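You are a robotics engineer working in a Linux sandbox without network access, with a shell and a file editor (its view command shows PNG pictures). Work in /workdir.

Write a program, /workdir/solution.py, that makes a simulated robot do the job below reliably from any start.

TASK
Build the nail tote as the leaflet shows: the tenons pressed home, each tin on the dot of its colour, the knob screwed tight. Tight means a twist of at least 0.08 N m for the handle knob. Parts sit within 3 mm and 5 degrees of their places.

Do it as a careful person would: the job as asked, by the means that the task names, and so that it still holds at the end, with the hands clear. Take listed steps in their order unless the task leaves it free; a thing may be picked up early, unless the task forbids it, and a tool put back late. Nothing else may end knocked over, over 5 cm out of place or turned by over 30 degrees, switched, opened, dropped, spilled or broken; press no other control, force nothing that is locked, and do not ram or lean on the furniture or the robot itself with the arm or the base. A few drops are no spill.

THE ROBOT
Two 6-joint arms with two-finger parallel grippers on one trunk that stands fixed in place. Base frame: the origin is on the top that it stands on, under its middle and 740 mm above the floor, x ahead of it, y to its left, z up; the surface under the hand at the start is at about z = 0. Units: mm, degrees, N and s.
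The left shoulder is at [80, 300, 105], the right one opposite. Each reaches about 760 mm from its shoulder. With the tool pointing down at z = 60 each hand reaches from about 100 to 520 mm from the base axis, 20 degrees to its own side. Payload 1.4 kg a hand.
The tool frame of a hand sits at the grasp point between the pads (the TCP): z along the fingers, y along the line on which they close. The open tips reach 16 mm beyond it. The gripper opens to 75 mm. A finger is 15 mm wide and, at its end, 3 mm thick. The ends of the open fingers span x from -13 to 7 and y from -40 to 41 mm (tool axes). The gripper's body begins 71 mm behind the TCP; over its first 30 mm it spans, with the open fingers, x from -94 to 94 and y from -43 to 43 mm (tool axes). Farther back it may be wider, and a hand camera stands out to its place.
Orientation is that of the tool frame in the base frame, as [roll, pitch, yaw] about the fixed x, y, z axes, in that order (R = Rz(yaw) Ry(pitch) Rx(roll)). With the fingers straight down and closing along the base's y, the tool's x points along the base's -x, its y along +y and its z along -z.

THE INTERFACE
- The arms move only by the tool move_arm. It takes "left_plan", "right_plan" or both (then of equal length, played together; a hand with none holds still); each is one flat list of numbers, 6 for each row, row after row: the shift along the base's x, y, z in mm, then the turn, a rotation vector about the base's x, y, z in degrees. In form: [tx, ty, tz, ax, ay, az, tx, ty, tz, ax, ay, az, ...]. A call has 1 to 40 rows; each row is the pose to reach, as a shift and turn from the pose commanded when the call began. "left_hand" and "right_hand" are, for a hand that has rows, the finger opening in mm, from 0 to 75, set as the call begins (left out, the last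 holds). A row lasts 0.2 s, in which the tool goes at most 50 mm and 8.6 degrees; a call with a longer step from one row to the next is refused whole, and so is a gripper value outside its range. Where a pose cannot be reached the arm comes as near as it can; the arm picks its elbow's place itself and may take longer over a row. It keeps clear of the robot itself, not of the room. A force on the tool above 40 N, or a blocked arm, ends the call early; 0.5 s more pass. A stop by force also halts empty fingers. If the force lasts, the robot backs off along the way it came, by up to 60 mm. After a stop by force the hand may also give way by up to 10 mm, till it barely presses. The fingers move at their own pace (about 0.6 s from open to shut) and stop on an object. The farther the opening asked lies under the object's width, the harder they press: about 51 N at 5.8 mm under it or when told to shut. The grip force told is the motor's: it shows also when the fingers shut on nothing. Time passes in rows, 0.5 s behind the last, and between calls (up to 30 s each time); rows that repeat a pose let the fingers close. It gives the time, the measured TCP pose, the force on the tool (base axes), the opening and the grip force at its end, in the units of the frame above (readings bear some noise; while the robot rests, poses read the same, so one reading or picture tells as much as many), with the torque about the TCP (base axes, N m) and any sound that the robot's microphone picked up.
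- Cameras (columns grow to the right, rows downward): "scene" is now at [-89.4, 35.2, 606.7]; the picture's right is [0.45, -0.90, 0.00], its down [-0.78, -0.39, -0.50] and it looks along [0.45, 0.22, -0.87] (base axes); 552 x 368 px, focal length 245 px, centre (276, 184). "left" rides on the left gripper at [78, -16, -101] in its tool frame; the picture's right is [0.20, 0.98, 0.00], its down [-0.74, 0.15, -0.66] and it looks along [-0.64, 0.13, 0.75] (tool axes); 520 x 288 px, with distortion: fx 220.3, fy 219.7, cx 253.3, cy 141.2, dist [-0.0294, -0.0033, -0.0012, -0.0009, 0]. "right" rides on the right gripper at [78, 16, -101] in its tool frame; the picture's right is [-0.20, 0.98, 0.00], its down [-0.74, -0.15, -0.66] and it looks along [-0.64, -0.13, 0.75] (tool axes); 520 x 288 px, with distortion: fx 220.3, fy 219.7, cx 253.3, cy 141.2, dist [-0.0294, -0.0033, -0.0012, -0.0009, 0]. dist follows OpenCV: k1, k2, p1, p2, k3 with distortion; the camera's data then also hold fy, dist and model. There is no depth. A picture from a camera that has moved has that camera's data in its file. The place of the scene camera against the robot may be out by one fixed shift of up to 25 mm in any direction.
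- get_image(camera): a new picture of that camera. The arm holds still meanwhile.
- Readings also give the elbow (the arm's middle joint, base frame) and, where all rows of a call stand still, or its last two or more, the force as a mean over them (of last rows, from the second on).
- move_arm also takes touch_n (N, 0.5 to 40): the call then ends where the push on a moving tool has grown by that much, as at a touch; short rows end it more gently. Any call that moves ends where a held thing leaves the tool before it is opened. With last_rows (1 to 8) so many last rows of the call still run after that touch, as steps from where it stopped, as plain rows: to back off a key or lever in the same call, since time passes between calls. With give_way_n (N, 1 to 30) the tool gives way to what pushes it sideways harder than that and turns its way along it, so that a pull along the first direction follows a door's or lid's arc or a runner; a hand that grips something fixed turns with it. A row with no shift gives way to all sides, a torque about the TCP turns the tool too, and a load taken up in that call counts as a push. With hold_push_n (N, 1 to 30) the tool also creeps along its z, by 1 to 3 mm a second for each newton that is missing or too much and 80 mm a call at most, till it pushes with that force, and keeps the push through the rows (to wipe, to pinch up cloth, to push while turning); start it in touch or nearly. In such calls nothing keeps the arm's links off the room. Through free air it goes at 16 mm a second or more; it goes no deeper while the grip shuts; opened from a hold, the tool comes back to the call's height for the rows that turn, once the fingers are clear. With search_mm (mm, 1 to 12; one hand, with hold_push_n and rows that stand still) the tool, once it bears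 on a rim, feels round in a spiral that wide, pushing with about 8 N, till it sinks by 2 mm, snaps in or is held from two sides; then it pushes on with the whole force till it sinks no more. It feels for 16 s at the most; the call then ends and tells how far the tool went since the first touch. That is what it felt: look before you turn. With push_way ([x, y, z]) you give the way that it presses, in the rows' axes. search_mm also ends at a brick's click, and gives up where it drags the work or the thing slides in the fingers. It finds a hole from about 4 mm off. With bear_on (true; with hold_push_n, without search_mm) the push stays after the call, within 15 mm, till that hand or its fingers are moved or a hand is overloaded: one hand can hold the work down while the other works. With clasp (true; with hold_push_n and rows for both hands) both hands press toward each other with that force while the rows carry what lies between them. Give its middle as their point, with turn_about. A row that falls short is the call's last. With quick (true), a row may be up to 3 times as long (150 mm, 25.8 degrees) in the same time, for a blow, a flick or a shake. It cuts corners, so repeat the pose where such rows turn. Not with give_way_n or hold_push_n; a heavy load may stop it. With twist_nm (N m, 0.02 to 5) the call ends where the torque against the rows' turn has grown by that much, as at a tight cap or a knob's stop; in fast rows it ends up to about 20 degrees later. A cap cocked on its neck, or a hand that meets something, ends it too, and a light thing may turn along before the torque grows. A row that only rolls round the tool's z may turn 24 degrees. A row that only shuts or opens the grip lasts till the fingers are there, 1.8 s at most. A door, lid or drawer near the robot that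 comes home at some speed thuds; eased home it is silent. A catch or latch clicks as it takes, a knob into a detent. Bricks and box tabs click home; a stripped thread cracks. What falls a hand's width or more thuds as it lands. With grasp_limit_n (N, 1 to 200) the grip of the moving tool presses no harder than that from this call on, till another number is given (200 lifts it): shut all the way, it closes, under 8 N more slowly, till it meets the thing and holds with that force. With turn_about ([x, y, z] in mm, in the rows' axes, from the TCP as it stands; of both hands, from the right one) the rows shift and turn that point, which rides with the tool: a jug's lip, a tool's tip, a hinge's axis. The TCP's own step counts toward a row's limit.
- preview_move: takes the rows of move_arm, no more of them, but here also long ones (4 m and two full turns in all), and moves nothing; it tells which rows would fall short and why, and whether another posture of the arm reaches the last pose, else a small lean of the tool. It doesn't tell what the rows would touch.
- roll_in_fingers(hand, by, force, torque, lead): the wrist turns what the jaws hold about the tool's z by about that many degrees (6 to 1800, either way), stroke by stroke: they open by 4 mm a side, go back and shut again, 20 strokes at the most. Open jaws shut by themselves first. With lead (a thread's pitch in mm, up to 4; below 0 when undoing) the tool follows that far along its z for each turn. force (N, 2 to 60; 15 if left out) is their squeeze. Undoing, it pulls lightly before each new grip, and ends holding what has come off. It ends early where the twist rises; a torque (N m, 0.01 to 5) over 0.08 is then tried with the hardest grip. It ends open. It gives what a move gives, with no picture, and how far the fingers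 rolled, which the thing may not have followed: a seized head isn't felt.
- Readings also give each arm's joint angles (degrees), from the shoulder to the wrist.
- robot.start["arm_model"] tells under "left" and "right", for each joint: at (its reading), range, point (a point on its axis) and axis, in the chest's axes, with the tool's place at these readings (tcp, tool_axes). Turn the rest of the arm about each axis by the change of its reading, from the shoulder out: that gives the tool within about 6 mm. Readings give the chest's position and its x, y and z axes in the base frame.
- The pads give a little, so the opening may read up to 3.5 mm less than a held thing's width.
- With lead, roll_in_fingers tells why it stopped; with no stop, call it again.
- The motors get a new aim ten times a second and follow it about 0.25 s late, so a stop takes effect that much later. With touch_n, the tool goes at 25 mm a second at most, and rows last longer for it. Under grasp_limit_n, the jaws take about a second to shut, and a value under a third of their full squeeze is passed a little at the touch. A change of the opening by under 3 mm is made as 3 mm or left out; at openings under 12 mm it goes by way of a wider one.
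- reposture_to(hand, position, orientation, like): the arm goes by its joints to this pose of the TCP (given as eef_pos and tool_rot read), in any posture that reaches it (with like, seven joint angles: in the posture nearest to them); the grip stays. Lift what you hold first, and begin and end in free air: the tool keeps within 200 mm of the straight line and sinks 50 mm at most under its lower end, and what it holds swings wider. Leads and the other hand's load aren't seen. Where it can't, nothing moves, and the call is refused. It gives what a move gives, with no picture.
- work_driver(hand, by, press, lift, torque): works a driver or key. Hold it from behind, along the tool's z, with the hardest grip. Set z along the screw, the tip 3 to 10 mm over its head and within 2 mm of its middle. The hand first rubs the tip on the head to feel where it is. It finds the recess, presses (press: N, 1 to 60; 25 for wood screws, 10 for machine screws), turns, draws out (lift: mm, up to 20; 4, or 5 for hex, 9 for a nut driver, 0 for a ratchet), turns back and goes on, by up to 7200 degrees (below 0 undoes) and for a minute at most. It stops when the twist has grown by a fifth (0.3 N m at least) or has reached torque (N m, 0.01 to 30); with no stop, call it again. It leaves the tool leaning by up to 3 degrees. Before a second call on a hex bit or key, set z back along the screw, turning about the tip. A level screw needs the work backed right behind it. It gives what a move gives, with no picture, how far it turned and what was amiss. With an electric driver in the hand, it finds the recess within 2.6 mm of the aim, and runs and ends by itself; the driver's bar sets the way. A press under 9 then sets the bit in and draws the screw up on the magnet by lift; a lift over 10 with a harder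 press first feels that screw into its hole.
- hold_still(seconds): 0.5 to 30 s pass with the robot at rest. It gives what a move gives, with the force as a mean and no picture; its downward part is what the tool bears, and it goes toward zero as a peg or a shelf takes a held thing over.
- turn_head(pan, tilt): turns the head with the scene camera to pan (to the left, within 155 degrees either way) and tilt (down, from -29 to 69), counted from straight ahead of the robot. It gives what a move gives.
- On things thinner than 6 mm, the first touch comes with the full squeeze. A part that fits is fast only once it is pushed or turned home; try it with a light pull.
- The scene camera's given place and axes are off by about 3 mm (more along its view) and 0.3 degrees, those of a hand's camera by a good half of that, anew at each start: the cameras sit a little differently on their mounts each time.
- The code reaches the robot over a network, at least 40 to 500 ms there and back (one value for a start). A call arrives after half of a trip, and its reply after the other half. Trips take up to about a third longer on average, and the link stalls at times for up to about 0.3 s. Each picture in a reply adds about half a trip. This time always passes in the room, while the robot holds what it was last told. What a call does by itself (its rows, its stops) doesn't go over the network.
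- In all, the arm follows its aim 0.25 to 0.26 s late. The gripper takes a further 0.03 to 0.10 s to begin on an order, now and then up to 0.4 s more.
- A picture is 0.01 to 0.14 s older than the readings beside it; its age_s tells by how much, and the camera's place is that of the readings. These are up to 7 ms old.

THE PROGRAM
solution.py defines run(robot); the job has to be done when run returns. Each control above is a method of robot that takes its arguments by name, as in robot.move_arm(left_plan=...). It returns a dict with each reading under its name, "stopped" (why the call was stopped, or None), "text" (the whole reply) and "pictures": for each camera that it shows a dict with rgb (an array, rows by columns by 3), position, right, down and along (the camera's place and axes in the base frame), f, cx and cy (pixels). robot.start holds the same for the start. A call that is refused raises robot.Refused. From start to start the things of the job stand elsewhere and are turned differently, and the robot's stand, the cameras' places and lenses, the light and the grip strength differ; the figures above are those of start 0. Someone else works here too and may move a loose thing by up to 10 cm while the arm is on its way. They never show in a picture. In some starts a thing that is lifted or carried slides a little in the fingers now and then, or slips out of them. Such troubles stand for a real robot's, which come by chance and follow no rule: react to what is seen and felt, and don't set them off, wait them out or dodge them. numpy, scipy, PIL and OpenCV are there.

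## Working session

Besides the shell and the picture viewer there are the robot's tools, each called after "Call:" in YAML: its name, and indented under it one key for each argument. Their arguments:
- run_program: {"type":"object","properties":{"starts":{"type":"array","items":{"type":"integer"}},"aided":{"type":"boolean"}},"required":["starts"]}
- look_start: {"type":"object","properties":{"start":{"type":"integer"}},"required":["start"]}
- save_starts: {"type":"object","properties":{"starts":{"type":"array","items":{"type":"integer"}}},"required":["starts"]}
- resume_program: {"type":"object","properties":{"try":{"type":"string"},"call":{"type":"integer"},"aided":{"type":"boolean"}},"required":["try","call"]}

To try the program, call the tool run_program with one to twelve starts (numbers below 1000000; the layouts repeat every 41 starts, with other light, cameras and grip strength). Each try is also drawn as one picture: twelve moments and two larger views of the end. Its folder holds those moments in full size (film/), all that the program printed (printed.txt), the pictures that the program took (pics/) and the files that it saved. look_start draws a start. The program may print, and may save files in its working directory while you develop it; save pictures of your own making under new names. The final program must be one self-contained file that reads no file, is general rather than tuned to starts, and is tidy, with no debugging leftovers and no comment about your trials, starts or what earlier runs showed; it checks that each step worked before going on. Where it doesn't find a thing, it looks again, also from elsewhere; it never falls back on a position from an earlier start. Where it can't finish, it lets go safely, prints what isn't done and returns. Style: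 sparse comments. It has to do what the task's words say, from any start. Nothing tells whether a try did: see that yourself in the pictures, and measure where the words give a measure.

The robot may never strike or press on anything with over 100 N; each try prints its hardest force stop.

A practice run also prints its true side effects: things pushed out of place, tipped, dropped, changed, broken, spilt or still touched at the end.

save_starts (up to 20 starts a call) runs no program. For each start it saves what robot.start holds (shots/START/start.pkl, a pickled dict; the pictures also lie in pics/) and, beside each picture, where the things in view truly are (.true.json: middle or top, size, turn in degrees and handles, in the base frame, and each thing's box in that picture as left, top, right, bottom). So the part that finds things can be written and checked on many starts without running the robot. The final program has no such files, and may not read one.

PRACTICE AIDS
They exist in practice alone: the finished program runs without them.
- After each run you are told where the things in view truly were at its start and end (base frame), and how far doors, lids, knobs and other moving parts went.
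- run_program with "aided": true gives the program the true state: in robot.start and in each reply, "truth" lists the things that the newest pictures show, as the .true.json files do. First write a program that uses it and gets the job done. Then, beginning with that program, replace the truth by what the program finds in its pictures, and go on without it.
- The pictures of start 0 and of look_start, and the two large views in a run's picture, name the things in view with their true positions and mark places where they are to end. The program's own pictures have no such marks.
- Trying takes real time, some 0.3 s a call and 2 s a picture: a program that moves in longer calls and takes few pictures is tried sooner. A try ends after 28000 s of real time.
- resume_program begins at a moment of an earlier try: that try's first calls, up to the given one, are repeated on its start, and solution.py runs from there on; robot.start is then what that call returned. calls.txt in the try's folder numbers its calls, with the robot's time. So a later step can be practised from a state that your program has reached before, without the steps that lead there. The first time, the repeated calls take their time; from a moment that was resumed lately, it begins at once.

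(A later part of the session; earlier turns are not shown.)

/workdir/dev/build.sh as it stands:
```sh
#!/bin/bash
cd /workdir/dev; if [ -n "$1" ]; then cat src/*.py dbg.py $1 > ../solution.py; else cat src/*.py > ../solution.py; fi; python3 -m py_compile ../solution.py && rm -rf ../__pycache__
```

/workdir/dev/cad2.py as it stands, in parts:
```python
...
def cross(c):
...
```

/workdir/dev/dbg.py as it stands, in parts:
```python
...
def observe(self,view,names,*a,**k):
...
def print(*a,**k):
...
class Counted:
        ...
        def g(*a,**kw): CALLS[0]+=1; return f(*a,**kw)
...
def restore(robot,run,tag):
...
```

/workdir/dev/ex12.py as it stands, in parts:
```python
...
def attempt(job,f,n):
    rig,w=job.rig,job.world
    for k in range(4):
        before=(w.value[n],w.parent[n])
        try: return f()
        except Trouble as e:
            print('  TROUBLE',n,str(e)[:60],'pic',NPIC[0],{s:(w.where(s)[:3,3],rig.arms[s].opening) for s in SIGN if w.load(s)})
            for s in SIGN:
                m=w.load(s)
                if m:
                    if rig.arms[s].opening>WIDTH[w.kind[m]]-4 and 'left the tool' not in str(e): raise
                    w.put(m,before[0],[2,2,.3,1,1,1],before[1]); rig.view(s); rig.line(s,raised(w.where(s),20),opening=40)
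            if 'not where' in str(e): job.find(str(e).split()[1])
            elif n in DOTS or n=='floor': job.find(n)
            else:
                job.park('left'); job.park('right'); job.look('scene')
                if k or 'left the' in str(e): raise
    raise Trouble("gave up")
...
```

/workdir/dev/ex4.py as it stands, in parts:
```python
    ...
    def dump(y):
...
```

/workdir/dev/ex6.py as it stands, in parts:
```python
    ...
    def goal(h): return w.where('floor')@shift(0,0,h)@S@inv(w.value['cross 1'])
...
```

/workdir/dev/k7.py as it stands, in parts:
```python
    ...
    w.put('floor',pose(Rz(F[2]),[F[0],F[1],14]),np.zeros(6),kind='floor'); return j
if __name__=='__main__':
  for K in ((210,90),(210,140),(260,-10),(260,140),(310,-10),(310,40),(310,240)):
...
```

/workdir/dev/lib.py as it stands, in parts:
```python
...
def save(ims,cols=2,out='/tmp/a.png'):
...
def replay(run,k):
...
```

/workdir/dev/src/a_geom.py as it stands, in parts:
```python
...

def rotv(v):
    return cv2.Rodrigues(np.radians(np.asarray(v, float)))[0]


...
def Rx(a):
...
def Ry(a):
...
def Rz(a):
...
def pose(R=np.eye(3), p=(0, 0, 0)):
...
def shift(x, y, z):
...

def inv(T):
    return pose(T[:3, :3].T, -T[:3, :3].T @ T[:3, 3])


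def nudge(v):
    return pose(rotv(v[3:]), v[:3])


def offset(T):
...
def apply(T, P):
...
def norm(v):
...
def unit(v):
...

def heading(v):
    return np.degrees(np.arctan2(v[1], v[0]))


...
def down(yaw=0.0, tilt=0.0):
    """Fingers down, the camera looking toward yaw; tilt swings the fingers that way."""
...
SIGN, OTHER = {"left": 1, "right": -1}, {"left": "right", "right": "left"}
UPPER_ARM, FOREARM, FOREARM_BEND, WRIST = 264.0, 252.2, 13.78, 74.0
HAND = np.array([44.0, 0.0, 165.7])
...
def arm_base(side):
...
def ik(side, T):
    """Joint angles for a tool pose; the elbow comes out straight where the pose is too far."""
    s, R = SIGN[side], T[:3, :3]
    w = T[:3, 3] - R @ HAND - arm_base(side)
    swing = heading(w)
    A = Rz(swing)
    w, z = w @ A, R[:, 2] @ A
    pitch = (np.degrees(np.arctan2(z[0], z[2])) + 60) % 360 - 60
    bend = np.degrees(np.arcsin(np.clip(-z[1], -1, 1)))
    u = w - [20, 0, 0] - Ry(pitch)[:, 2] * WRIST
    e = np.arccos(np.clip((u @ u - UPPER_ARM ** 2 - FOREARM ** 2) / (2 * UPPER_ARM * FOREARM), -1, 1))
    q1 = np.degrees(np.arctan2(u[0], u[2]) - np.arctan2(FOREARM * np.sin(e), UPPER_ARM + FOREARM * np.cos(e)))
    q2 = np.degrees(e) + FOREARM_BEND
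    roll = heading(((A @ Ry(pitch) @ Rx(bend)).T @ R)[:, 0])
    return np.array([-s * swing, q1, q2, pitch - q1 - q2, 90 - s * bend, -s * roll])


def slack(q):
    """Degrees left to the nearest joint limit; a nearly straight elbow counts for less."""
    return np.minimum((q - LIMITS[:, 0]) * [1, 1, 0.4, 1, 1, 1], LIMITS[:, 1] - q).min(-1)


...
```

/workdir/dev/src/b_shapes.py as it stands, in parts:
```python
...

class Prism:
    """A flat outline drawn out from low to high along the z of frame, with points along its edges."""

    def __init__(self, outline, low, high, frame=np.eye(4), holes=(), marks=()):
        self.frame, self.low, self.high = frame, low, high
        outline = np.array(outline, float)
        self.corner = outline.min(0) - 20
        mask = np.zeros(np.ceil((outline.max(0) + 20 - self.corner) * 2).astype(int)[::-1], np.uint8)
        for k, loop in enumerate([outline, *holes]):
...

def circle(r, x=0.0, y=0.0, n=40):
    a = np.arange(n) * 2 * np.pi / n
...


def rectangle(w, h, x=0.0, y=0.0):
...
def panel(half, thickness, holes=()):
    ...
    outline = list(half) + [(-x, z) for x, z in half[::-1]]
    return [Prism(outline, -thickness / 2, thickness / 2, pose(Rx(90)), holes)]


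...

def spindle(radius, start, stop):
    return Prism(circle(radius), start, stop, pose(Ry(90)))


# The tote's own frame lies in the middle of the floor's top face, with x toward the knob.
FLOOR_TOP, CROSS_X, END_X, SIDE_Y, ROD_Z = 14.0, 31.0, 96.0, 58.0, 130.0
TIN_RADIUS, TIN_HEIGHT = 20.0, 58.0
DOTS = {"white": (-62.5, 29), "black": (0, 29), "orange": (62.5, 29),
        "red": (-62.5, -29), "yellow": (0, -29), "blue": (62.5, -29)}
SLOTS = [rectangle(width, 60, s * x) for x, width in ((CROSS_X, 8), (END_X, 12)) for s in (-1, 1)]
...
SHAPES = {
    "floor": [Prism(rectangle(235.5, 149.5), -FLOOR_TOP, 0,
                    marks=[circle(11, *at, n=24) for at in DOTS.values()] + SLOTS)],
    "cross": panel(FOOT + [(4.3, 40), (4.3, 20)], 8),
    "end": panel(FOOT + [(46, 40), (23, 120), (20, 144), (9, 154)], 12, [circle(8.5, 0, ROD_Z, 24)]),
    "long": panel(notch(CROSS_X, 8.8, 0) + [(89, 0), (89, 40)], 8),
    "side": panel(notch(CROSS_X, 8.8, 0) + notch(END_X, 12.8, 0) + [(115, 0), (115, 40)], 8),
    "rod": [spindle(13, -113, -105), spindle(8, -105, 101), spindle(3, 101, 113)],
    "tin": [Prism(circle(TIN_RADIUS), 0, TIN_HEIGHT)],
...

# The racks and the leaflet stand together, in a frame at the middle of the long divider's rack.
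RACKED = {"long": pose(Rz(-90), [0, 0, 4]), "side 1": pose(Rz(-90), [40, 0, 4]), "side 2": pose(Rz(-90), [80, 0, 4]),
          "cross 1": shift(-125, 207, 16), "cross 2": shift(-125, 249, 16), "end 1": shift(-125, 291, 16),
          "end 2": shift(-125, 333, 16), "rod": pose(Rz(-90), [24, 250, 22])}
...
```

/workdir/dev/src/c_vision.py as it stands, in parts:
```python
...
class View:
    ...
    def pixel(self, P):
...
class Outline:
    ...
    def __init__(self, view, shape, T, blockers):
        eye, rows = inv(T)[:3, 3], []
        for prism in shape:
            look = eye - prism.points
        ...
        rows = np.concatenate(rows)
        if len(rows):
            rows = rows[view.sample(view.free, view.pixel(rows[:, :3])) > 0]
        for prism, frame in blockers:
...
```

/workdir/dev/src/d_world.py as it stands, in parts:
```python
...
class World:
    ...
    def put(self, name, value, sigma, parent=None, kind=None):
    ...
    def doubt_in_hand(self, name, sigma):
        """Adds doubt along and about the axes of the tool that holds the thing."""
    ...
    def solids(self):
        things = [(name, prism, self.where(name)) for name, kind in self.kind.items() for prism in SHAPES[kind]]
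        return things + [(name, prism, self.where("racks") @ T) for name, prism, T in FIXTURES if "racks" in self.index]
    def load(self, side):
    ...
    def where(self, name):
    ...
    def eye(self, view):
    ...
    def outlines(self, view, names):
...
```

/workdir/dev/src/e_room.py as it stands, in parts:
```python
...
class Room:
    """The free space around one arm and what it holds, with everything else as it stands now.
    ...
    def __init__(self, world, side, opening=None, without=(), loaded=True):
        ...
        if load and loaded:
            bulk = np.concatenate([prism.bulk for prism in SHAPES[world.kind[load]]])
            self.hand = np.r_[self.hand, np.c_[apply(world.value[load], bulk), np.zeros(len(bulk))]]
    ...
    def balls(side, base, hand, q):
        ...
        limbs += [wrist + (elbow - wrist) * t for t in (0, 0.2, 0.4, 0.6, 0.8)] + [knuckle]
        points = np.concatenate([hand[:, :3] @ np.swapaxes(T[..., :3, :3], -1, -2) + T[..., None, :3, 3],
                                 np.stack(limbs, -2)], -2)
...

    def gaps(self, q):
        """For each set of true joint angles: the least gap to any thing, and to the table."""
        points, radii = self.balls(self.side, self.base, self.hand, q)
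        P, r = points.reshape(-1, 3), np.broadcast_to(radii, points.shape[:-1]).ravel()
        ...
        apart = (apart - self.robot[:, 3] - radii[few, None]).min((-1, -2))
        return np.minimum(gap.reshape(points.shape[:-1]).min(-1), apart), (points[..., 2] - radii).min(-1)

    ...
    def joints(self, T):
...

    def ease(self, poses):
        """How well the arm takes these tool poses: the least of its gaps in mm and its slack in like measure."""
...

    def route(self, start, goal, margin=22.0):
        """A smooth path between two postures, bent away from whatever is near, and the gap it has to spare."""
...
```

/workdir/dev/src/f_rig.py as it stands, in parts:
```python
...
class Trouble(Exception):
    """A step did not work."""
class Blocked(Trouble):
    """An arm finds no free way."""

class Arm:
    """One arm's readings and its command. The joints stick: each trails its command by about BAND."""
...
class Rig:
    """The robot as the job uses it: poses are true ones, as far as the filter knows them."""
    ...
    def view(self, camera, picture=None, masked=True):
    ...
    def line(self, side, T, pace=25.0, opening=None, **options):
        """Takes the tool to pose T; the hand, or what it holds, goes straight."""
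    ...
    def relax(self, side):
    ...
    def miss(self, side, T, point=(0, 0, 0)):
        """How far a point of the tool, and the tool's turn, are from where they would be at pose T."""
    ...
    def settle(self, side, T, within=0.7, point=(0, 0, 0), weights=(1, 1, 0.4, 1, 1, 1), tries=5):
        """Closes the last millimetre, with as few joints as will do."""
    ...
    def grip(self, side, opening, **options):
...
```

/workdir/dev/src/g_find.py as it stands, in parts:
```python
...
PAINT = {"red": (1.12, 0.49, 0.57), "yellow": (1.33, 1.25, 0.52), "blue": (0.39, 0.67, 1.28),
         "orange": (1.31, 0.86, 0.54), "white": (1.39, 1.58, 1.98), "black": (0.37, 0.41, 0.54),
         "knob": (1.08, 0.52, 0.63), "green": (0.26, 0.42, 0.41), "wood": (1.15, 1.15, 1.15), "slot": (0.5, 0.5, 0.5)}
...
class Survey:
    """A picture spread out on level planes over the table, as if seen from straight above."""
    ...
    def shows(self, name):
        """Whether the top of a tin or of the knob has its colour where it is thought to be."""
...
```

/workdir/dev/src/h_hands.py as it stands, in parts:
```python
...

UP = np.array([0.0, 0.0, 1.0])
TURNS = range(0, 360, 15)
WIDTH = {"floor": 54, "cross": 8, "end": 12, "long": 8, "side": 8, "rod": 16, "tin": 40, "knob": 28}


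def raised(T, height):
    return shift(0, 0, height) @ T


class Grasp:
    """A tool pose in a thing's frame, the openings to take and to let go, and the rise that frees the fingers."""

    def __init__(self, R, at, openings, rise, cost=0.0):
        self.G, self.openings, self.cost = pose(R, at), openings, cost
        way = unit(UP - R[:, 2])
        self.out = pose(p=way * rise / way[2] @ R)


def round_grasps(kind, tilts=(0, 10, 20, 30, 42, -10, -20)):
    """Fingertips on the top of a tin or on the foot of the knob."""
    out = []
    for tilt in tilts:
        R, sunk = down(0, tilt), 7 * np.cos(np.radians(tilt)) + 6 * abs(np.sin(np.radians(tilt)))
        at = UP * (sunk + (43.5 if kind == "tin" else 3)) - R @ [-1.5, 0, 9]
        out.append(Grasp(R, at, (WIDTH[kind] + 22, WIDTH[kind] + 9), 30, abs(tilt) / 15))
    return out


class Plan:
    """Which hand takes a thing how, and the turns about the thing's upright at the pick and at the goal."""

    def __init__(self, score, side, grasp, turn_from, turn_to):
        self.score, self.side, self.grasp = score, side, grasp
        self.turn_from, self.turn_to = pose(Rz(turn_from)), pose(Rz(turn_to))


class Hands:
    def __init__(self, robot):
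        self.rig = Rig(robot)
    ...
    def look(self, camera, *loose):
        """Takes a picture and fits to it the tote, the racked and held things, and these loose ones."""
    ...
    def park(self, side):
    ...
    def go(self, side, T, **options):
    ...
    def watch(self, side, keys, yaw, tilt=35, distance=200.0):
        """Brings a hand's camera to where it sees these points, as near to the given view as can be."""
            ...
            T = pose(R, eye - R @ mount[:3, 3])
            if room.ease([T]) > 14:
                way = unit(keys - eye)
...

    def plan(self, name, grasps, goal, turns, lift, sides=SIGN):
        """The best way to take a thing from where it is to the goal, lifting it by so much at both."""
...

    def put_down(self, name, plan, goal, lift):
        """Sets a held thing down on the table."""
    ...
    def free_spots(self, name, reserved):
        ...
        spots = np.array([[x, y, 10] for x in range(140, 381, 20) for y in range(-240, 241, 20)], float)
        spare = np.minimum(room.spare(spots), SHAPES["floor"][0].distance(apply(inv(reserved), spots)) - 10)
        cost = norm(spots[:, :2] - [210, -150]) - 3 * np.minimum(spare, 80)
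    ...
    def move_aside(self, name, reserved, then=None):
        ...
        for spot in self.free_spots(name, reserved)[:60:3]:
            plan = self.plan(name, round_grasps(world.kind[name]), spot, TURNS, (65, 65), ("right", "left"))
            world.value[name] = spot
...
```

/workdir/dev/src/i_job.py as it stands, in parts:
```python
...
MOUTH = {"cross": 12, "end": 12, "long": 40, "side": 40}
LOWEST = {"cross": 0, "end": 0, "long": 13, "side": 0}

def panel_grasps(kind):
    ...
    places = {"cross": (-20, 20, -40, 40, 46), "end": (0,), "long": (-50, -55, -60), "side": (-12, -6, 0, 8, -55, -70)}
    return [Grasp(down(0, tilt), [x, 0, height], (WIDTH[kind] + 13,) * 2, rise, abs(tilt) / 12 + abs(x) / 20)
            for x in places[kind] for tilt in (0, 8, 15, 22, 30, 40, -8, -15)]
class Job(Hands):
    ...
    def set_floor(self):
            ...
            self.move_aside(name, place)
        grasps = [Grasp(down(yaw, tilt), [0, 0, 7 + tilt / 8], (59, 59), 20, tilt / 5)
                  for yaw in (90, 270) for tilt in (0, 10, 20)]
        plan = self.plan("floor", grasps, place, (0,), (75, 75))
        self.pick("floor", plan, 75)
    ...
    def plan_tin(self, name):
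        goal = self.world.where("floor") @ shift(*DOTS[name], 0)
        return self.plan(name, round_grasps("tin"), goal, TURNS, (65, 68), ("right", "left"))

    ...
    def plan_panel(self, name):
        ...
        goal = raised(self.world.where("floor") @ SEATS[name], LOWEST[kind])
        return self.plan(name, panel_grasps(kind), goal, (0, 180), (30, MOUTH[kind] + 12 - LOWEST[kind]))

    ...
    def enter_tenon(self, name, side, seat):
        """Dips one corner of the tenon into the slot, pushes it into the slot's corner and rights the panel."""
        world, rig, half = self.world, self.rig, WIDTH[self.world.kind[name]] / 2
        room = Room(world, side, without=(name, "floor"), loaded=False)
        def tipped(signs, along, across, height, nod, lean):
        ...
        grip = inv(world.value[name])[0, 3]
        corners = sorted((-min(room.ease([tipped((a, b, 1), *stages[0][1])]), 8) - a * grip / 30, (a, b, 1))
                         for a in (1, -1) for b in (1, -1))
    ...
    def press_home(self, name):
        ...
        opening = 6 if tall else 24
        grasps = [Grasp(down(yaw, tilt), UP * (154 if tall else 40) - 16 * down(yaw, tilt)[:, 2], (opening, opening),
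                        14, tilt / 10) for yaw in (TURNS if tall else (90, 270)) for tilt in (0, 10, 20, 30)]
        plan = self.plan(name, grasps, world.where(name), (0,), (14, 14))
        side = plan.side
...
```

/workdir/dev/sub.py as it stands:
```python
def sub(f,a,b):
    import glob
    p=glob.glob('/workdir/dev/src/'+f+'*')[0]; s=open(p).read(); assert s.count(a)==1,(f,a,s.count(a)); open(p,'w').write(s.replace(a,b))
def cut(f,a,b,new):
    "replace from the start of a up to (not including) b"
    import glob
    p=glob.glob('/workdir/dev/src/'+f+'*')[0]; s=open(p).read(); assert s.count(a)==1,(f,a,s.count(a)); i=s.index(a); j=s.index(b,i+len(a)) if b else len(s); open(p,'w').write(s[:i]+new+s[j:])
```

```bash
cd /workdir/dev
python3 - <<'E'
from sub import *
cut('a_','def inv(T):','def nudge','''def back_turn(R):
    return np.swapaxes(R, -1, -2)


def inv(T):
    R = back_turn(T[..., :3, :3])
    return pose(R, -(R @ T[..., :3, 3:])[..., 0])


''')
sub('a_','''def heading(v):
    return np.degrees(np.arctan2(v[1], v[0]))''','''def heading(v):
    return np.degrees(np.arctan2(v[..., 1], v[..., 0]))''')
cut('a_','''    s, R = SIGN[side], T[:3, :3]
    w = T[:3, 3] - R @ HAND''','def slack','''    s, R = SIGN[side], T[..., :3, :3]
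    w = T[..., :3, 3] - R @ HAND - arm_base(side)
    swing = heading(w)
    R = Rz(-swing) @ R
    pitch = (heading(R[..., ::-2, 2]) + 60) % 360 - 60
    bend = np.degrees(np.arcsin(np.clip(-R[..., 1, 2], -1, 1)))
    u = np.stack([w[..., 2], norm(w[..., :2]) - 20], -1) - Ry(pitch)[..., ::-2, 2] * WRIST
    e = np.arccos(np.clip((norm(u) ** 2 - UPPER_ARM ** 2 - FOREARM ** 2) / (2 * UPPER_ARM * FOREARM), -1, 1))
    q1 = heading(u) - np.degrees(np.arctan2(FOREARM * np.sin(e), UPPER_ARM + FOREARM * np.cos(e)))
    q2 = np.degrees(e) + FOREARM_BEND
    roll = heading((Rx(-bend) @ Ry(-pitch) @ R)[..., 0])
    return np.stack([-s * swing, q1, q2, pitch - q1 - q2, 90 - s * bend, -s * roll], -1)


''')
sub('e_','np.swapaxes(T[..., :3, :3], -1, -2)','back_turn(T[..., :3, :3])')
sub('e_','''    def gaps(self, q):
        """For each set of true joint angles: the least gap to any thing, and to the table."""
''','''    def gaps(self, q, fine=False):
        """For each set of true joint angles: the least gap to any thing, and to the table.

        With fine, gaps at the fingertips count for more, as these can be placed exactly.
        """
''')
sub('e_','''        return np.minimum(gap.reshape(points.shape[:-1]).min(-1), apart), (points[..., 2] - radii).min(-1)''',
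'''        gain = np.r_[np.interp(self.hand[:, 2], [-55, -10, 10], [1, 3, 4]), np.ones(9)] if fine else 1
        gap, height = gap.reshape(points.shape[:-1]) * gain, (points[..., 2] - radii) * gain
        return np.minimum(gap.min(-1), apart), height.min(-1)''')
cut('e_','''    def ease(self, poses):''','''    def route''','''    def ease(self, *stages):
        """How well the arm takes each run of tool poses: the least of its gaps in mm and its slack in like measure."""
        Q = self.joints(np.array(stages))
        ease = np.array(np.minimum(3 * slack(Q).min(0) - 3, self.FAR))
        for q in Q:
            if (ease > 0).any():
                gap, height = self.gaps(q[ease > 0], True)
                ease[ease > 0] = np.minimum(ease[ease > 0], np.minimum(gap, 2 * height))
        return ease

''')
cut('h_','UP = np.array','class Hands:','''UP = np.array([0.0, 0.0, 1.0])
STILL, HALF_TURNS, TURNS = (pose(Rz(np.arange(0, 360, step))) for step in (360, 180, 15))


def raised(T, height):
    return shift(0, 0, height) @ T


class Grasp:
    """A tool pose in a thing's frame, the room beside each finger on taking and leaving, and the rise that frees them."""

    def __init__(self, R, at, width, room, rise, cost=0.0):
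        self.G, self.width, self.rise, self.cost = pose(R, at), width, rise, cost
        self.openings = tuple(min(width + 2 * gap, 75) for gap in room)

    def out(self, T, share=1.0):
        way = unit(UP - T[..., :3, 2])
        return pose(T[..., :3, :3], T[..., :3, 3] + way * share * self.rise / np.maximum(way[..., 2:], 0.7))


def round_grasps(kind, tilts=(0, 10, 20, 30, 42, -10, -20)):
    """Fingertips on the top of a tin or on the foot of the knob."""
    out = []
    for tilt in tilts:
        R, sunk = down(0, tilt), 7 * np.cos(np.radians(tilt)) + 6 * abs(np.sin(np.radians(tilt)))
        at = UP * (sunk + (43.5 if kind == "tin" else 3)) - R @ [-1.5, 0, 9]
        out.append(Grasp(R, at, 40 if kind == "tin" else 28, (11, 4.5), 30, abs(tilt) / 15))
    return out


class Plan:
    """Which hand takes a thing how, and which of the thing's like poses it has at the pick and at the goal."""

    def __init__(self, score, side=None, grasp=None, turn_from=None, turn_to=None):
        self.score, self.side, self.grasp, self.turn_from, self.turn_to = score, side, grasp, turn_from, turn_to


''')
sub('h_','if room.ease([T]) > 14:','if room.ease(T) > 14:')
cut('h_','''    def plan(self, name''','''    def put_down''','''    def plan(self, name, grasps, turns_from, goal, turns_to, lift, sides=("right", "left")):
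        """The best way to take a thing from where it is to the goal, lifting it by so much at both."""
        world, best = self.world, Plan(-np.inf)
        ends = list(zip((world.where(name) @ turns_from, goal @ turns_to), lift))
        for side in sides:
            rooms = {opening: Room(world, side, opening, (name, OTHER[side]), False)
                     for opening in {opening for grasp in grasps for opening in grasp.openings}}
            for grasp in sorted(grasps, key=lambda g: g.cost):
                cost, found = grasp.cost + sides.index(side), []
                for (poses, height), opening in zip(ends, grasp.openings):
                    if min([12] + [ease.max() for ease in found]) - cost > best.score:
                        room, T = rooms[opening], poses @ grasp.G
                        ease = room.ease(T, grasp.out(T, 0.5), grasp.out(T), raised(T, height))
                        found.append(np.minimum(ease, 12) - abs(room.joints(T)[:, 5]) / 100)
                score = min(ease.max() for ease in found) - cost if len(found) == 2 else -np.inf
                if score > best.score:
                    best = Plan(score, side, grasp, turns_from[found[0].argmax()], turns_to[found[1].argmax()])
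        return best

    def take(self, name, plan):
        """Brings the fingers round a thing, by sight, and shuts them."""
        world, rig, side, grasp = self.world, self.rig, plan.side, plan.grasp
        if plan.score < -3:
            raise Blocked(f"no hand can get at the {name}")

        def tool(share=0.0):
            return grasp.out(world.where(name) @ plan.turn_from @ grasp.G, share)

        self.go(side, tool(1.2), opening=grasp.openings[0])
        for _ in range(4):
            self.look(side, name)
            if name in PAINT and not Survey(world, self.view).shows(name):
                raise Lost(name)
            rig.line(side, tool(0.75), 8)
            self.look(side, name)
            rig.settle(side, tool(0.75), 1.0, TIPS, (1, 1, 0.2, 0.5, 0.5, 0.5), 3)
            a = rig.miss(side, tool(), TIPS)
            rig.line(side, tool(), 8)
            b = rig.miss(side, tool(), TIPS)
            rig.settle(side, tool(), 1.5, TIPS, (1, 1, 1, 0.3, 0.3, 0.3), 2)
            print("  pick", name, side, a[:3], b[:3], rig.miss(side, tool(), TIPS)[:3])
            if rig.miss(side, tool(), TIPS)[2] > -4:
                break
            rig.line(side, tool(1.2), 10)
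        else:
            raise Trouble(f"the fingers do not get round the {name}")
        if not -4 < rig.grip(side, 0) - grasp.width < 2.5:
            self.release(plan)
            raise Lost(name)
        error = offset(inv(world.where(side)) @ tool())
        world.put(name, nudge(error * [1, 0, 1, 0, 1, 0]) @ inv(grasp.G), np.zeros(6), side)
        world.doubt_in_hand(name, [0.8, 0.25, 0.8, 0.4, 0.8, 0.4])

    def pick(self, name, plan, lift):
        self.take(name, plan)
        self.rig.line(plan.side, raised(self.world.where(plan.side), lift), 14)

    def release(self, plan):
        rig, side = self.rig, plan.side
        rig.relax(side)
        rig.grip(side, plan.grasp.openings[1])
        rig.line(side, plan.grasp.out(self.world.where(side)), 14)

''')
sub('h_','''spot, TURNS, (65, 65), ("right", "left"))''','''TURNS, spot, TURNS, (65, 65))''')
sub('h_','STILL, HALF_TURNS','TIPS = (0, 0, 16)\nSTILL, HALF_TURNS')
sub('f_','''class Arm:''','''class Lost(Trouble):
    """A thing is not where it was thought to be."""

    def __init__(self, name):
        super().__init__(f"the {name} is not where it was")
        self.name = name


class Arm:''')
sub('i_','''(WIDTH[kind] + 13,) * 2, rise,''','''THICK[kind], (6.5, 6.5), rise,''')
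sub('i_','''LOWEST = {''','''THICK = {"cross": 8, "end": 12, "long": 8, "side": 8}
LOWEST = {''')
sub('i_','WIDTH[self.world.kind[name]] / 2','THICK[self.world.kind[name]] / 2')
sub('i_','(59, 59), 20,','54, (2.5, 2.5), 20,')
sub('i_','''self.plan("floor", grasps, place, (0,), (75, 75))''','''self.plan("floor", grasps, STILL, place, STILL, (75, 75))''')
sub('i_','''goal, TURNS, (65, 68), ("right", "left"))''','''TURNS, goal, TURNS, (65, 68))''')
sub('i_','''goal, (0, 180), (30, MOUTH[kind] + 12 - LOWEST[kind]))''','''HALF_TURNS, goal, HALF_TURNS,
                         (30, MOUTH[kind] + 12 - LOWEST[kind]), ("left", "right"))''')
sub('i_','room.ease([tipped((a, b, 1), *stages[0][1])]), 8)','room.ease(tipped((a, b, 1), *stages[0][1])), 8)')
sub('i_','''(opening, opening),
                        14, tilt / 10) for yaw in (TURNS if tall else (90, 270))''','''opening, (0, 0),
                        14, tilt / 10) for yaw in (range(0, 360, 15) if tall else (90, 270))''')
sub('i_','''grasps, world.where(name), (0,), (14, 14))''','''grasps, STILL, world.where(name), STILL, (14, 14), ("left", "right"))''')
E
cat >> dbg.py <<'E'
_follow=Rig.follow; _fr=open('fric.pkl','wb')
def follow(self,side,path,*a,**k):
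    arm=self.arms[side]; q0=arm.q.copy(); st=(arm.band.copy(),arm.bias.copy(),arm.aim); r=_follow(self,side,path,*a,**k)
    pickle.dump((side,q0,np.array(path),arm.aim,arm.q,st,self.world.load(side)),_fr); _fr.flush(); return r
Rig.follow=follow
E
sed -i 's/WIDTH\[w.kind\[m\]\]-4/3/' ex12.py
cat > ex13.py <<'E'
@guarded
def run(robot):
    job,rig,w=restore(robot,'019_start9','rod')
    T=w.where('rod')
    for x,yaw,tilt,d in ((100,0,20,115),(-100,0,20,115),(0,0,-10,150)):
        job.watch('left',[apply(T,[x,0,0])],yaw,tilt,d); job.look('left')
    job.park('left')
    for tilt in (45,10): job.watch('right',[apply(w.where('knob'),[0,0,10])],40,tilt,120); job.look('right','knob')
E
./build.sh ex13.py; python3 k9.py | head -6
```

```text
Traceback (most recent call last):
  File "/workdir/dev/k9.py", line 9, in <module>
    p=j.plan(n,round_grasps('tin'),w.where(n),TURNS,(68,68),(s,))
  File "all.py", line 1273, in plan
ValueError: matmul: Input operand 1 has a mismatch in its core dimension 0, with gufunc signature (n?,k),(k,m?)->(n?,m?) (size 2 is different from 4)
```

Call:
resume_program:
  try: "019_start9"
  call: 527

```text
start 9: the program ran to its end; ended at 790 s after 11 calls; force stops 0; side effects: none; picture: runs/020_start9/film.png
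truly, at the start (base frame, mm): tote floor middle [255.0, 212.0, 7.0], turned 176.0 degrees; long divider middle [435.0, 140.0, 24.0], turned -90.0 degrees; tote side middle [475.0, 140.0, 24.0], turned -90.0 degrees; tote side middle [515.0, 140.0, 24.0], turned -90.0 degrees; red nail tin middle [322.0, 13.0, 29.0], turned -73.0 degrees; yellow nail tin middle [212.0, 55.0, 29.0], turned -165.0 degrees; blue nail tin middle [121.0, 58.0, 29.0], turned -111.0 degrees; white nail tin middle [490.0, -157.0, 29.0], turned 117.0 degrees; black nail tin middle [374.0, -199.0, 29.0], turned -70.0 degrees; orange nail tin middle [363.0, -95.0, 29.0], turned -61.0 degrees; handle rod middle [459.0, 390.0, 22.0], turned 0.0 degrees; cross divider middle [310.0, 347.0, 30.0], turned -90.0 degrees; cross divider middle [310.0, 389.0, 30.0], turned -90.0 degrees; tote end middle [310.0, 431.0, 87.0], turned -90.0 degrees; tote end middle [310.0, 473.0, 87.0], turned -90.0 degrees; handle knob middle [412.0, 13.0, 11.0], turned 34.0 degrees
truly, at the end (base frame, mm): tote floor middle [258.0, 92.0, 7.0], turned -88.0 degrees; long divider middle [258.0, 92.0, 34.0], turned -88.0 degrees; tote side middle [316.0, 93.0, 34.0], turned -88.0 degrees; tote side middle [201.0, 90.0, 34.0], turned -88.0 degrees; red nail tin middle [227.0, 152.0, 43.0], turned 19.0 degrees; yellow nail tin middle [228.0, 92.0, 43.0], turned -102.0 degrees; blue nail tin middle [232.0, 30.0, 43.0], turned -94.0 degrees; white nail tin middle [286.0, 154.0, 43.0], turned 148.0 degrees; black nail tin middle [286.0, 89.0, 43.0], turned -39.0 degrees; orange nail tin middle [290.0, 30.0, 43.0], turned -29.0 degrees; handle rod middle [459.0, 390.0, 22.0], turned 0.0 degrees; cross divider middle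 [257.0, 123.0, 28.0], turned -88.0 degrees; cross divider middle [259.0, 61.0, 28.0], turned -88.0 degrees; tote end middle [261.0, -4.0, 85.0], turned -88.0 degrees; tote end middle [256.0, 188.0, 85.0], turned -88.0 degrees; handle knob middle [412.0, 13.0, 11.0], turned 34.0 degrees
```

```bash
cd /workdir/runs/020_start9; cat log.txt | cut -c1-150; python3 ../../dev/mont.py /tmp/a.png 2 0.75 o00[1-35]_?.jpg
```

```text
  see 1 l rod 0.33
  see 2 l 
  see 3 l rod 0.38
  see 4 r floor 0.46 cross1 0.68 cross2 0.63 end1 0.84 end2 0.33 rod 0.46 knob 0.32
  see 5 r floor 0.70 side1 0.50 cross1 0.61 cross2 0.32 rod 0.55 knob 0.35
```

View /tmp/a.png

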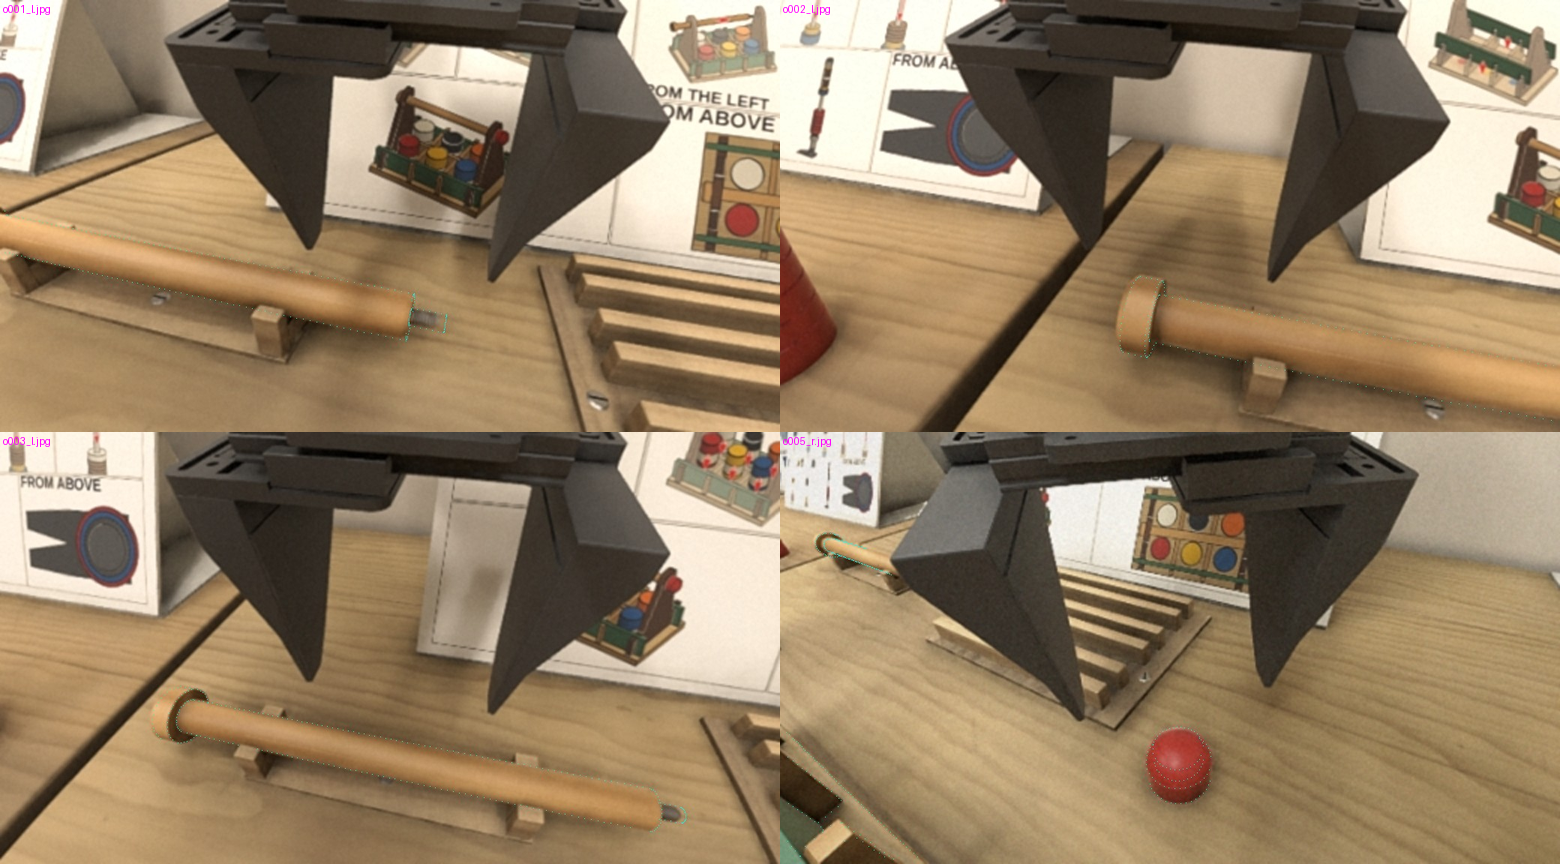

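```bash
cd /workdir/dev; cat > z1.py <<'E'
from lib import *
def zoom(w,v,name,P,r=34,k=7,draw=True):
    c=v.pixel(apply(inv(w.eye(v))@w.where(name),P)); x0,y0=np.round(c-r).astype(int)
    M=np.array([[k,0,(-x0+.5)*k-.5],[0,k,(-y0+.5)*k-.5]],float); im=cv2.warpAffine(v.rgb,M,(2*r*k,2*r*k),flags=cv2.INTER_CUBIC)
    if draw:
        for u in v.pixel(w.outlines(v,[name])[name].points): cv2.circle(im,tuple(np.round(M@[*u,1]).astype(int)),1,(0,255,255),-1)
    return im[::-1,::-1]
if __name__=='__main__':
    ims=[]
    for k,name,P in ((1,'rod',[100,0,0]),(2,'rod',[-100,0,0]),(3,'rod',[100,0,0]),(3,'rod',[-100,0,0]),(4,'knob',[0,0,10]),(5,'knob',[0,0,10])):
        w,v,names,a=replay('020',k); w.observe(v,names,*a); ims.append(zoom(w,v,name,P,32,7))
    save(ims,3)
E
python3 z1.py
```

```text
(no output)
```

View /tmp/a.png

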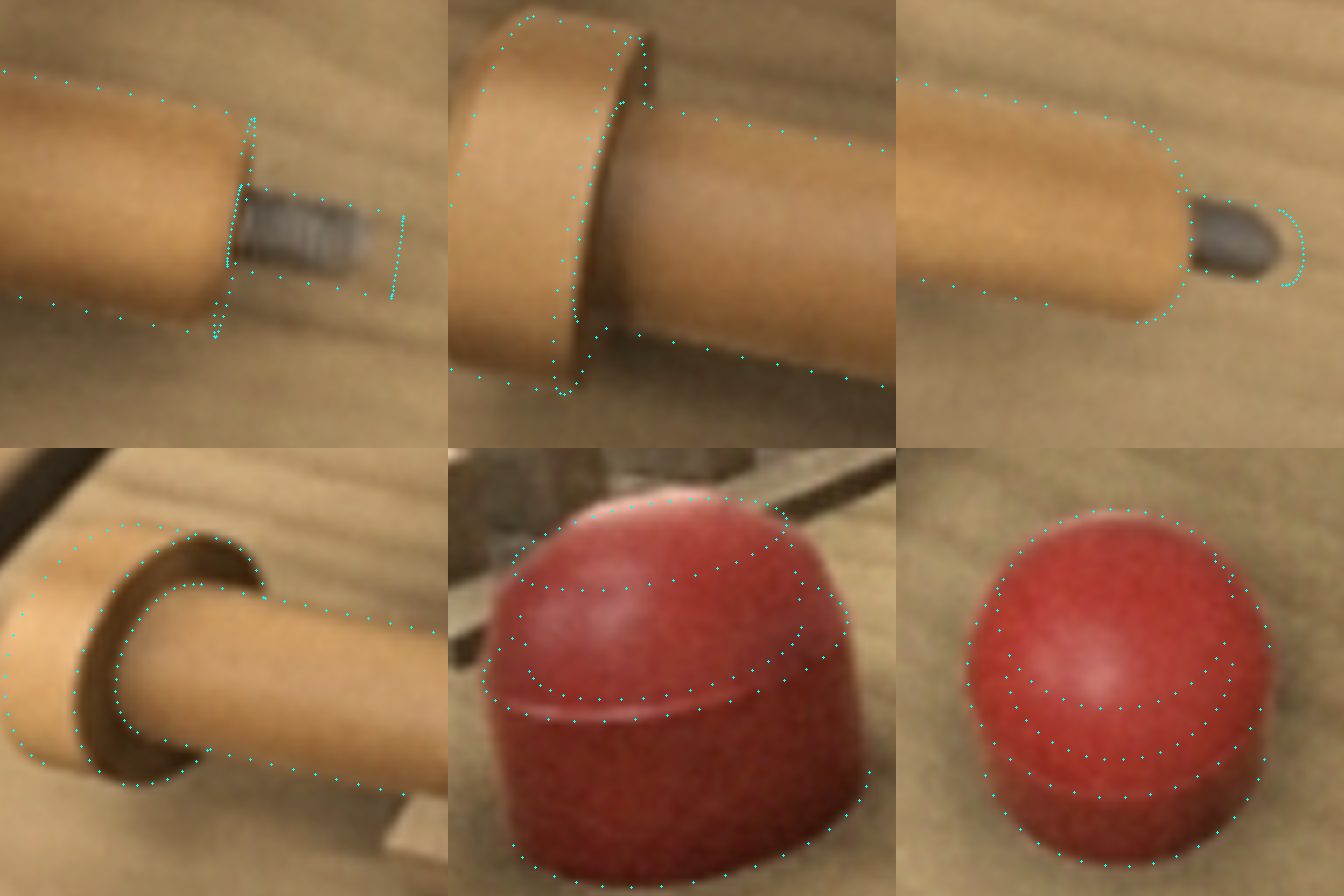

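```bash
cd /workdir/dev; python3 - <<'E'
from sub import *
cut('b_','class Prism:','def circle','''class Solid:
    """A body made from a flat outline, in its own frame, with points along its edges.

    An edge of kind 0 shows only as a silhouette, 1 is a crease, 2 a flat mark. The faces that meet there have
    the normals n1, n2 and reach as far as w1, w2.
    """

    def __init__(self, frame, box, loops, edges):
        self.frame, self.back, self.box = frame, inv(frame), np.array(box, float)
        self.corner = np.min(loops[0], 0) - 20
        mask = np.zeros(np.ceil((np.max(loops[0], 0) + 20 - self.corner) * 2).astype(int)[::-1], np.uint8)
        for k, loop in enumerate(loops):
            cv2.fillPoly(mask, [np.round((loop - self.corner) * 32).astype(np.int32)], int(k == 0), shift=4)
        self.field = (cv2.distanceTransform(1 - mask, cv2.DIST_L2, 5) - cv2.distanceTransform(mask, cv2.DIST_L2, 5)) / 2
        rows = []
        for a, b, *faces, kind in edges:
            length = norm(b - a)
            n = max(1, round(length / 2.5))
            rows += [np.r_[a + (b - a) * (k + 0.5) / n, unit(b - a), np.ravel(faces), kind, length / n] for k in range(n)]
        rows = np.array(rows)
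        self.points, self.kind, self.step = apply(frame, rows[:, :3]), rows[:, 18], rows[:, 19]
        self.way, self.n1, self.n2, self.w1, self.w2 = (rows[:, k:k + 3] @ frame[:3, :3].T for k in range(3, 18, 3))
        self.corners = apply(frame, list(itertools.product(*self.box.T)))
        ticks = (np.linspace(a, b, int((b - a) / 18) + 2) for a, b in self.box.T)
        grid = apply(frame, list(itertools.product(*ticks)))
        self.bulk = np.r_[grid[self.distance(grid) < 1], self.points[::len(self.points) // 43 + 1]]

    def flat_distance(self, P):
        cell = (P - self.corner) * 2
        inside = np.clip(cell, 0, np.array(self.field.shape[::-1]) - 1)
        index = np.round(inside).astype(int)
        return self.field[index[..., 1], index[..., 0]] + 0.4 * norm(cell - inside)

    def hides(self, eye, P):
        """Which of the points the body hides from the eye."""
        ray, out = unit(P - eye), np.zeros(len(P), bool)
        way = ray @ self.frame[:3, :3]
        t = (self.box[:, None] - apply(self.back, eye)) / np.where(abs(way) < 1e-9, 1e-9, way)
        t0, t1 = np.maximum(t.min(0).max(1), 0), np.minimum(t.max(0).min(1), norm(P - eye) - 1)
        i = np.flatnonzero(t0 < t1)
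        if len(i):
            t = t0[i, None] + (t1 - t0)[i, None] * np.linspace(0.03, 0.97, 14)
            out[i] = (self.distance(eye + ray[i, None] * t[..., None]) < -1).any(1)
        return out


class Prism(Solid):
    """An outline drawn out along z."""

    def __init__(self, outline, low, high, frame=np.eye(4), holes=(), marks=()):
        loops, edges = [np.array(outline, float), *(hole[::-1] for hole in holes)], []
        for loop in loops:
            for a, b, c in self.runs(loop):
                n1, n2 = np.cross(unit(b - a), UP), np.cross(unit(c - b), UP)
                edges += [(a + z * UP, b + z * UP, n1, s * UP, s * (low - high) * UP, -15 * n1, 1)
                          for z, s in ((low, -1), (high, 1))]
                edges.append((b + low * UP, b + high * UP, n1, n2, a - b, c - b, n1 @ n2 < 0.8))
        edges += [(a + high * UP, b + high * UP, UP, UP, UP, UP, 2) for loop in marks for a, b, _ in self.runs(loop)]
        super().__init__(frame, [[*loops[0].min(0), low], [*loops[0].max(0), high]], loops, edges)

    @staticmethod
    def runs(loop):
        loop = np.c_[loop, np.zeros(len(loop))]
        return zip(loop, np.roll(loop, -1, 0), np.roll(loop, -2, 0))

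    def distance(self, P):
        P = apply(self.back, P)
        flat, tall = self.flat_distance(P[..., :2]), np.maximum(self.box[0, 2] - P[..., 2], P[..., 2] - self.box[1, 2])
        return np.where((flat > 0) & (tall > 0), np.hypot(flat, tall), np.maximum(flat, tall))


class Lathe(Solid):
    """A profile of (radius, z) turned about z; where it runs straight through a point, that ring is a mark."""

    def __init__(self, profile, frame=np.eye(4)):
        profile, edges = np.array(profile, float), []
        line = np.insert(profile, 1, 0, 1)
        before, after = Rz(-4.5), Rz(4.5)
        for a, b, c in zip(line, line[1:], line[2:]):
            n1, n2 = np.cross([0, 1, 0], unit(b - a)), np.cross([0, 1, 0], unit(c - b))
            kind = 2 if n1 @ n2 > 0.999 else n1 @ n2 < 0.6
            facet = [(before @ b, after @ b, n1, n2, a - b, c - b, kind)]
            facet += [(after @ b, after @ c, n2, after @ after @ n2, UP, UP, 0)] * int(c[0] > 0)
            edges += [(*(np.array(edge[:6]) @ R), edge[6]) for edge in facet for R in Rz(np.arange(0, 360, 9))]
        (radius, high), low = profile.max(0), profile[:, 1].min()
        super().__init__(frame, [[-radius, -radius, low], [radius, radius, high]],
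                         [np.r_[profile, profile[::-1] * [-1, 1]]], edges)

    def distance(self, P):
        P = apply(self.back, P)
        return self.flat_distance(np.stack([norm(P[..., :2]), P[..., 2]], -1))


''')
cut('b_','def spindle','# The tote','')
cut('b_','''    "rod": [spindle''','''}

# The racks''','''    "rod": Lathe([(0, -113), (13, -113), (13, -103), (8, -103), (8, 102), (7, 103), (3, 103), (3, 112.5), (0, 113)],
                 pose(Ry(90))),
    "tin": Lathe([(0, 0), (TIN_RADIUS, 0), (TIN_RADIUS, TIN_HEIGHT), (0, TIN_HEIGHT)]),
    "knob": Lathe([(0, 0), (14, 0), (14, 12), (13.2, 15), (11.4, 17.6), (8.4, 19.9), (4.5, 21.4), (0, 22)]),
''')
sub('b_','"floor": [Prism(rectangle(235.5, 149.5), -FLOOR_TOP, 0,\n                    marks=[circle(11, *at, n=24) for at in DOTS.values()] + SLOTS)],','"floor": Prism(rectangle(235.5, 149.5), -FLOOR_TOP, 0, marks=[circle(11, *at, n=24) for at in DOTS.values()] + SLOTS),')
sub('b_','return [Prism(outline, -thickness / 2, thickness / 2, pose(Rx(90)), holes)]','return Prism(outline, -thickness / 2, thickness / 2, pose(Rx(90)), holes)')
sub('a_','def rotv(v):','UP = np.array([0.0, 0.0, 1.0])\n\n\ndef rotv(v):')
sub('h_','UP = np.array([0.0, 0.0, 1.0])\n','')
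cut('c_','''        eye, rows = inv(T)[:3, 3], []''','''        if len(rows):
            rows = rows[view.sample''','''        look = inv(T)[:3, 3] - shape.points
        front1, front2 = (look * shape.n1).sum(1) > 0, (look * shape.n2).sum(1) > 0
        i = np.flatnonzero((front1 != front2) | (front1 & front2 & (shape.kind > 0)))
        P = apply(T, shape.points[i])
        ahead = P + shape.way[i] @ T[:3, :3].T * 0.2
        uv = view.pixel(P)
        along = view.pixel(ahead) - uv
        normal = unit(along)[:, ::-1] * [-1, 1]
        spans = [abs(((view.pixel(P + w[i] @ T[:3, :3].T) - uv) * normal).sum(1)) for w in (shape.w1, shape.w2)]
        crease = front1[i] & front2[i] & (shape.kind[i] == 1)
        weight = np.minimum(norm(along) * 5 * shape.step[i] / 3, 1) * np.where(crease, 0.6, 1)
        keep = (P[:, 2] > 25) & ~(crease & (np.minimum(*spans) < 2.5)) & (weight > 0.05)
        rows = np.c_[P, ahead, weight][keep & (uv > 0).all(1) & (uv < [view.width, view.height]).all(1)]
''')
sub('d_','[(name, prism, self.where(name)) for name, kind in self.kind.items() for prism in SHAPES[kind]]','[(name, SHAPES[kind], self.where(name)) for name, kind in self.kind.items()]')
sub('e_','np.concatenate([prism.bulk for prism in SHAPES[world.kind[load]]])','SHAPES[world.kind[load]].bulk')
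E
sed -i 's/SHAPES\["floor"\]\[0\]/SHAPES["floor"]/; s/\bprism\b/solid/g' src/*.py; python3 z1.py; python3 - <<'E'
import sys; sys.path.insert(0,'/workdir/dev')
from lib import *
w,v,names,a=replay('019_start9',128); w.observe(v,names,*a)
from z1 import zoom
a=cv2.imread('/tmp/a.png')[...,::-1]; b=zoom(w,v,'blue',[0,0,30],56,4)
a=a.copy(); a[:448,448:896]=b; save([a],1)
E
```

```text
(no output)
```

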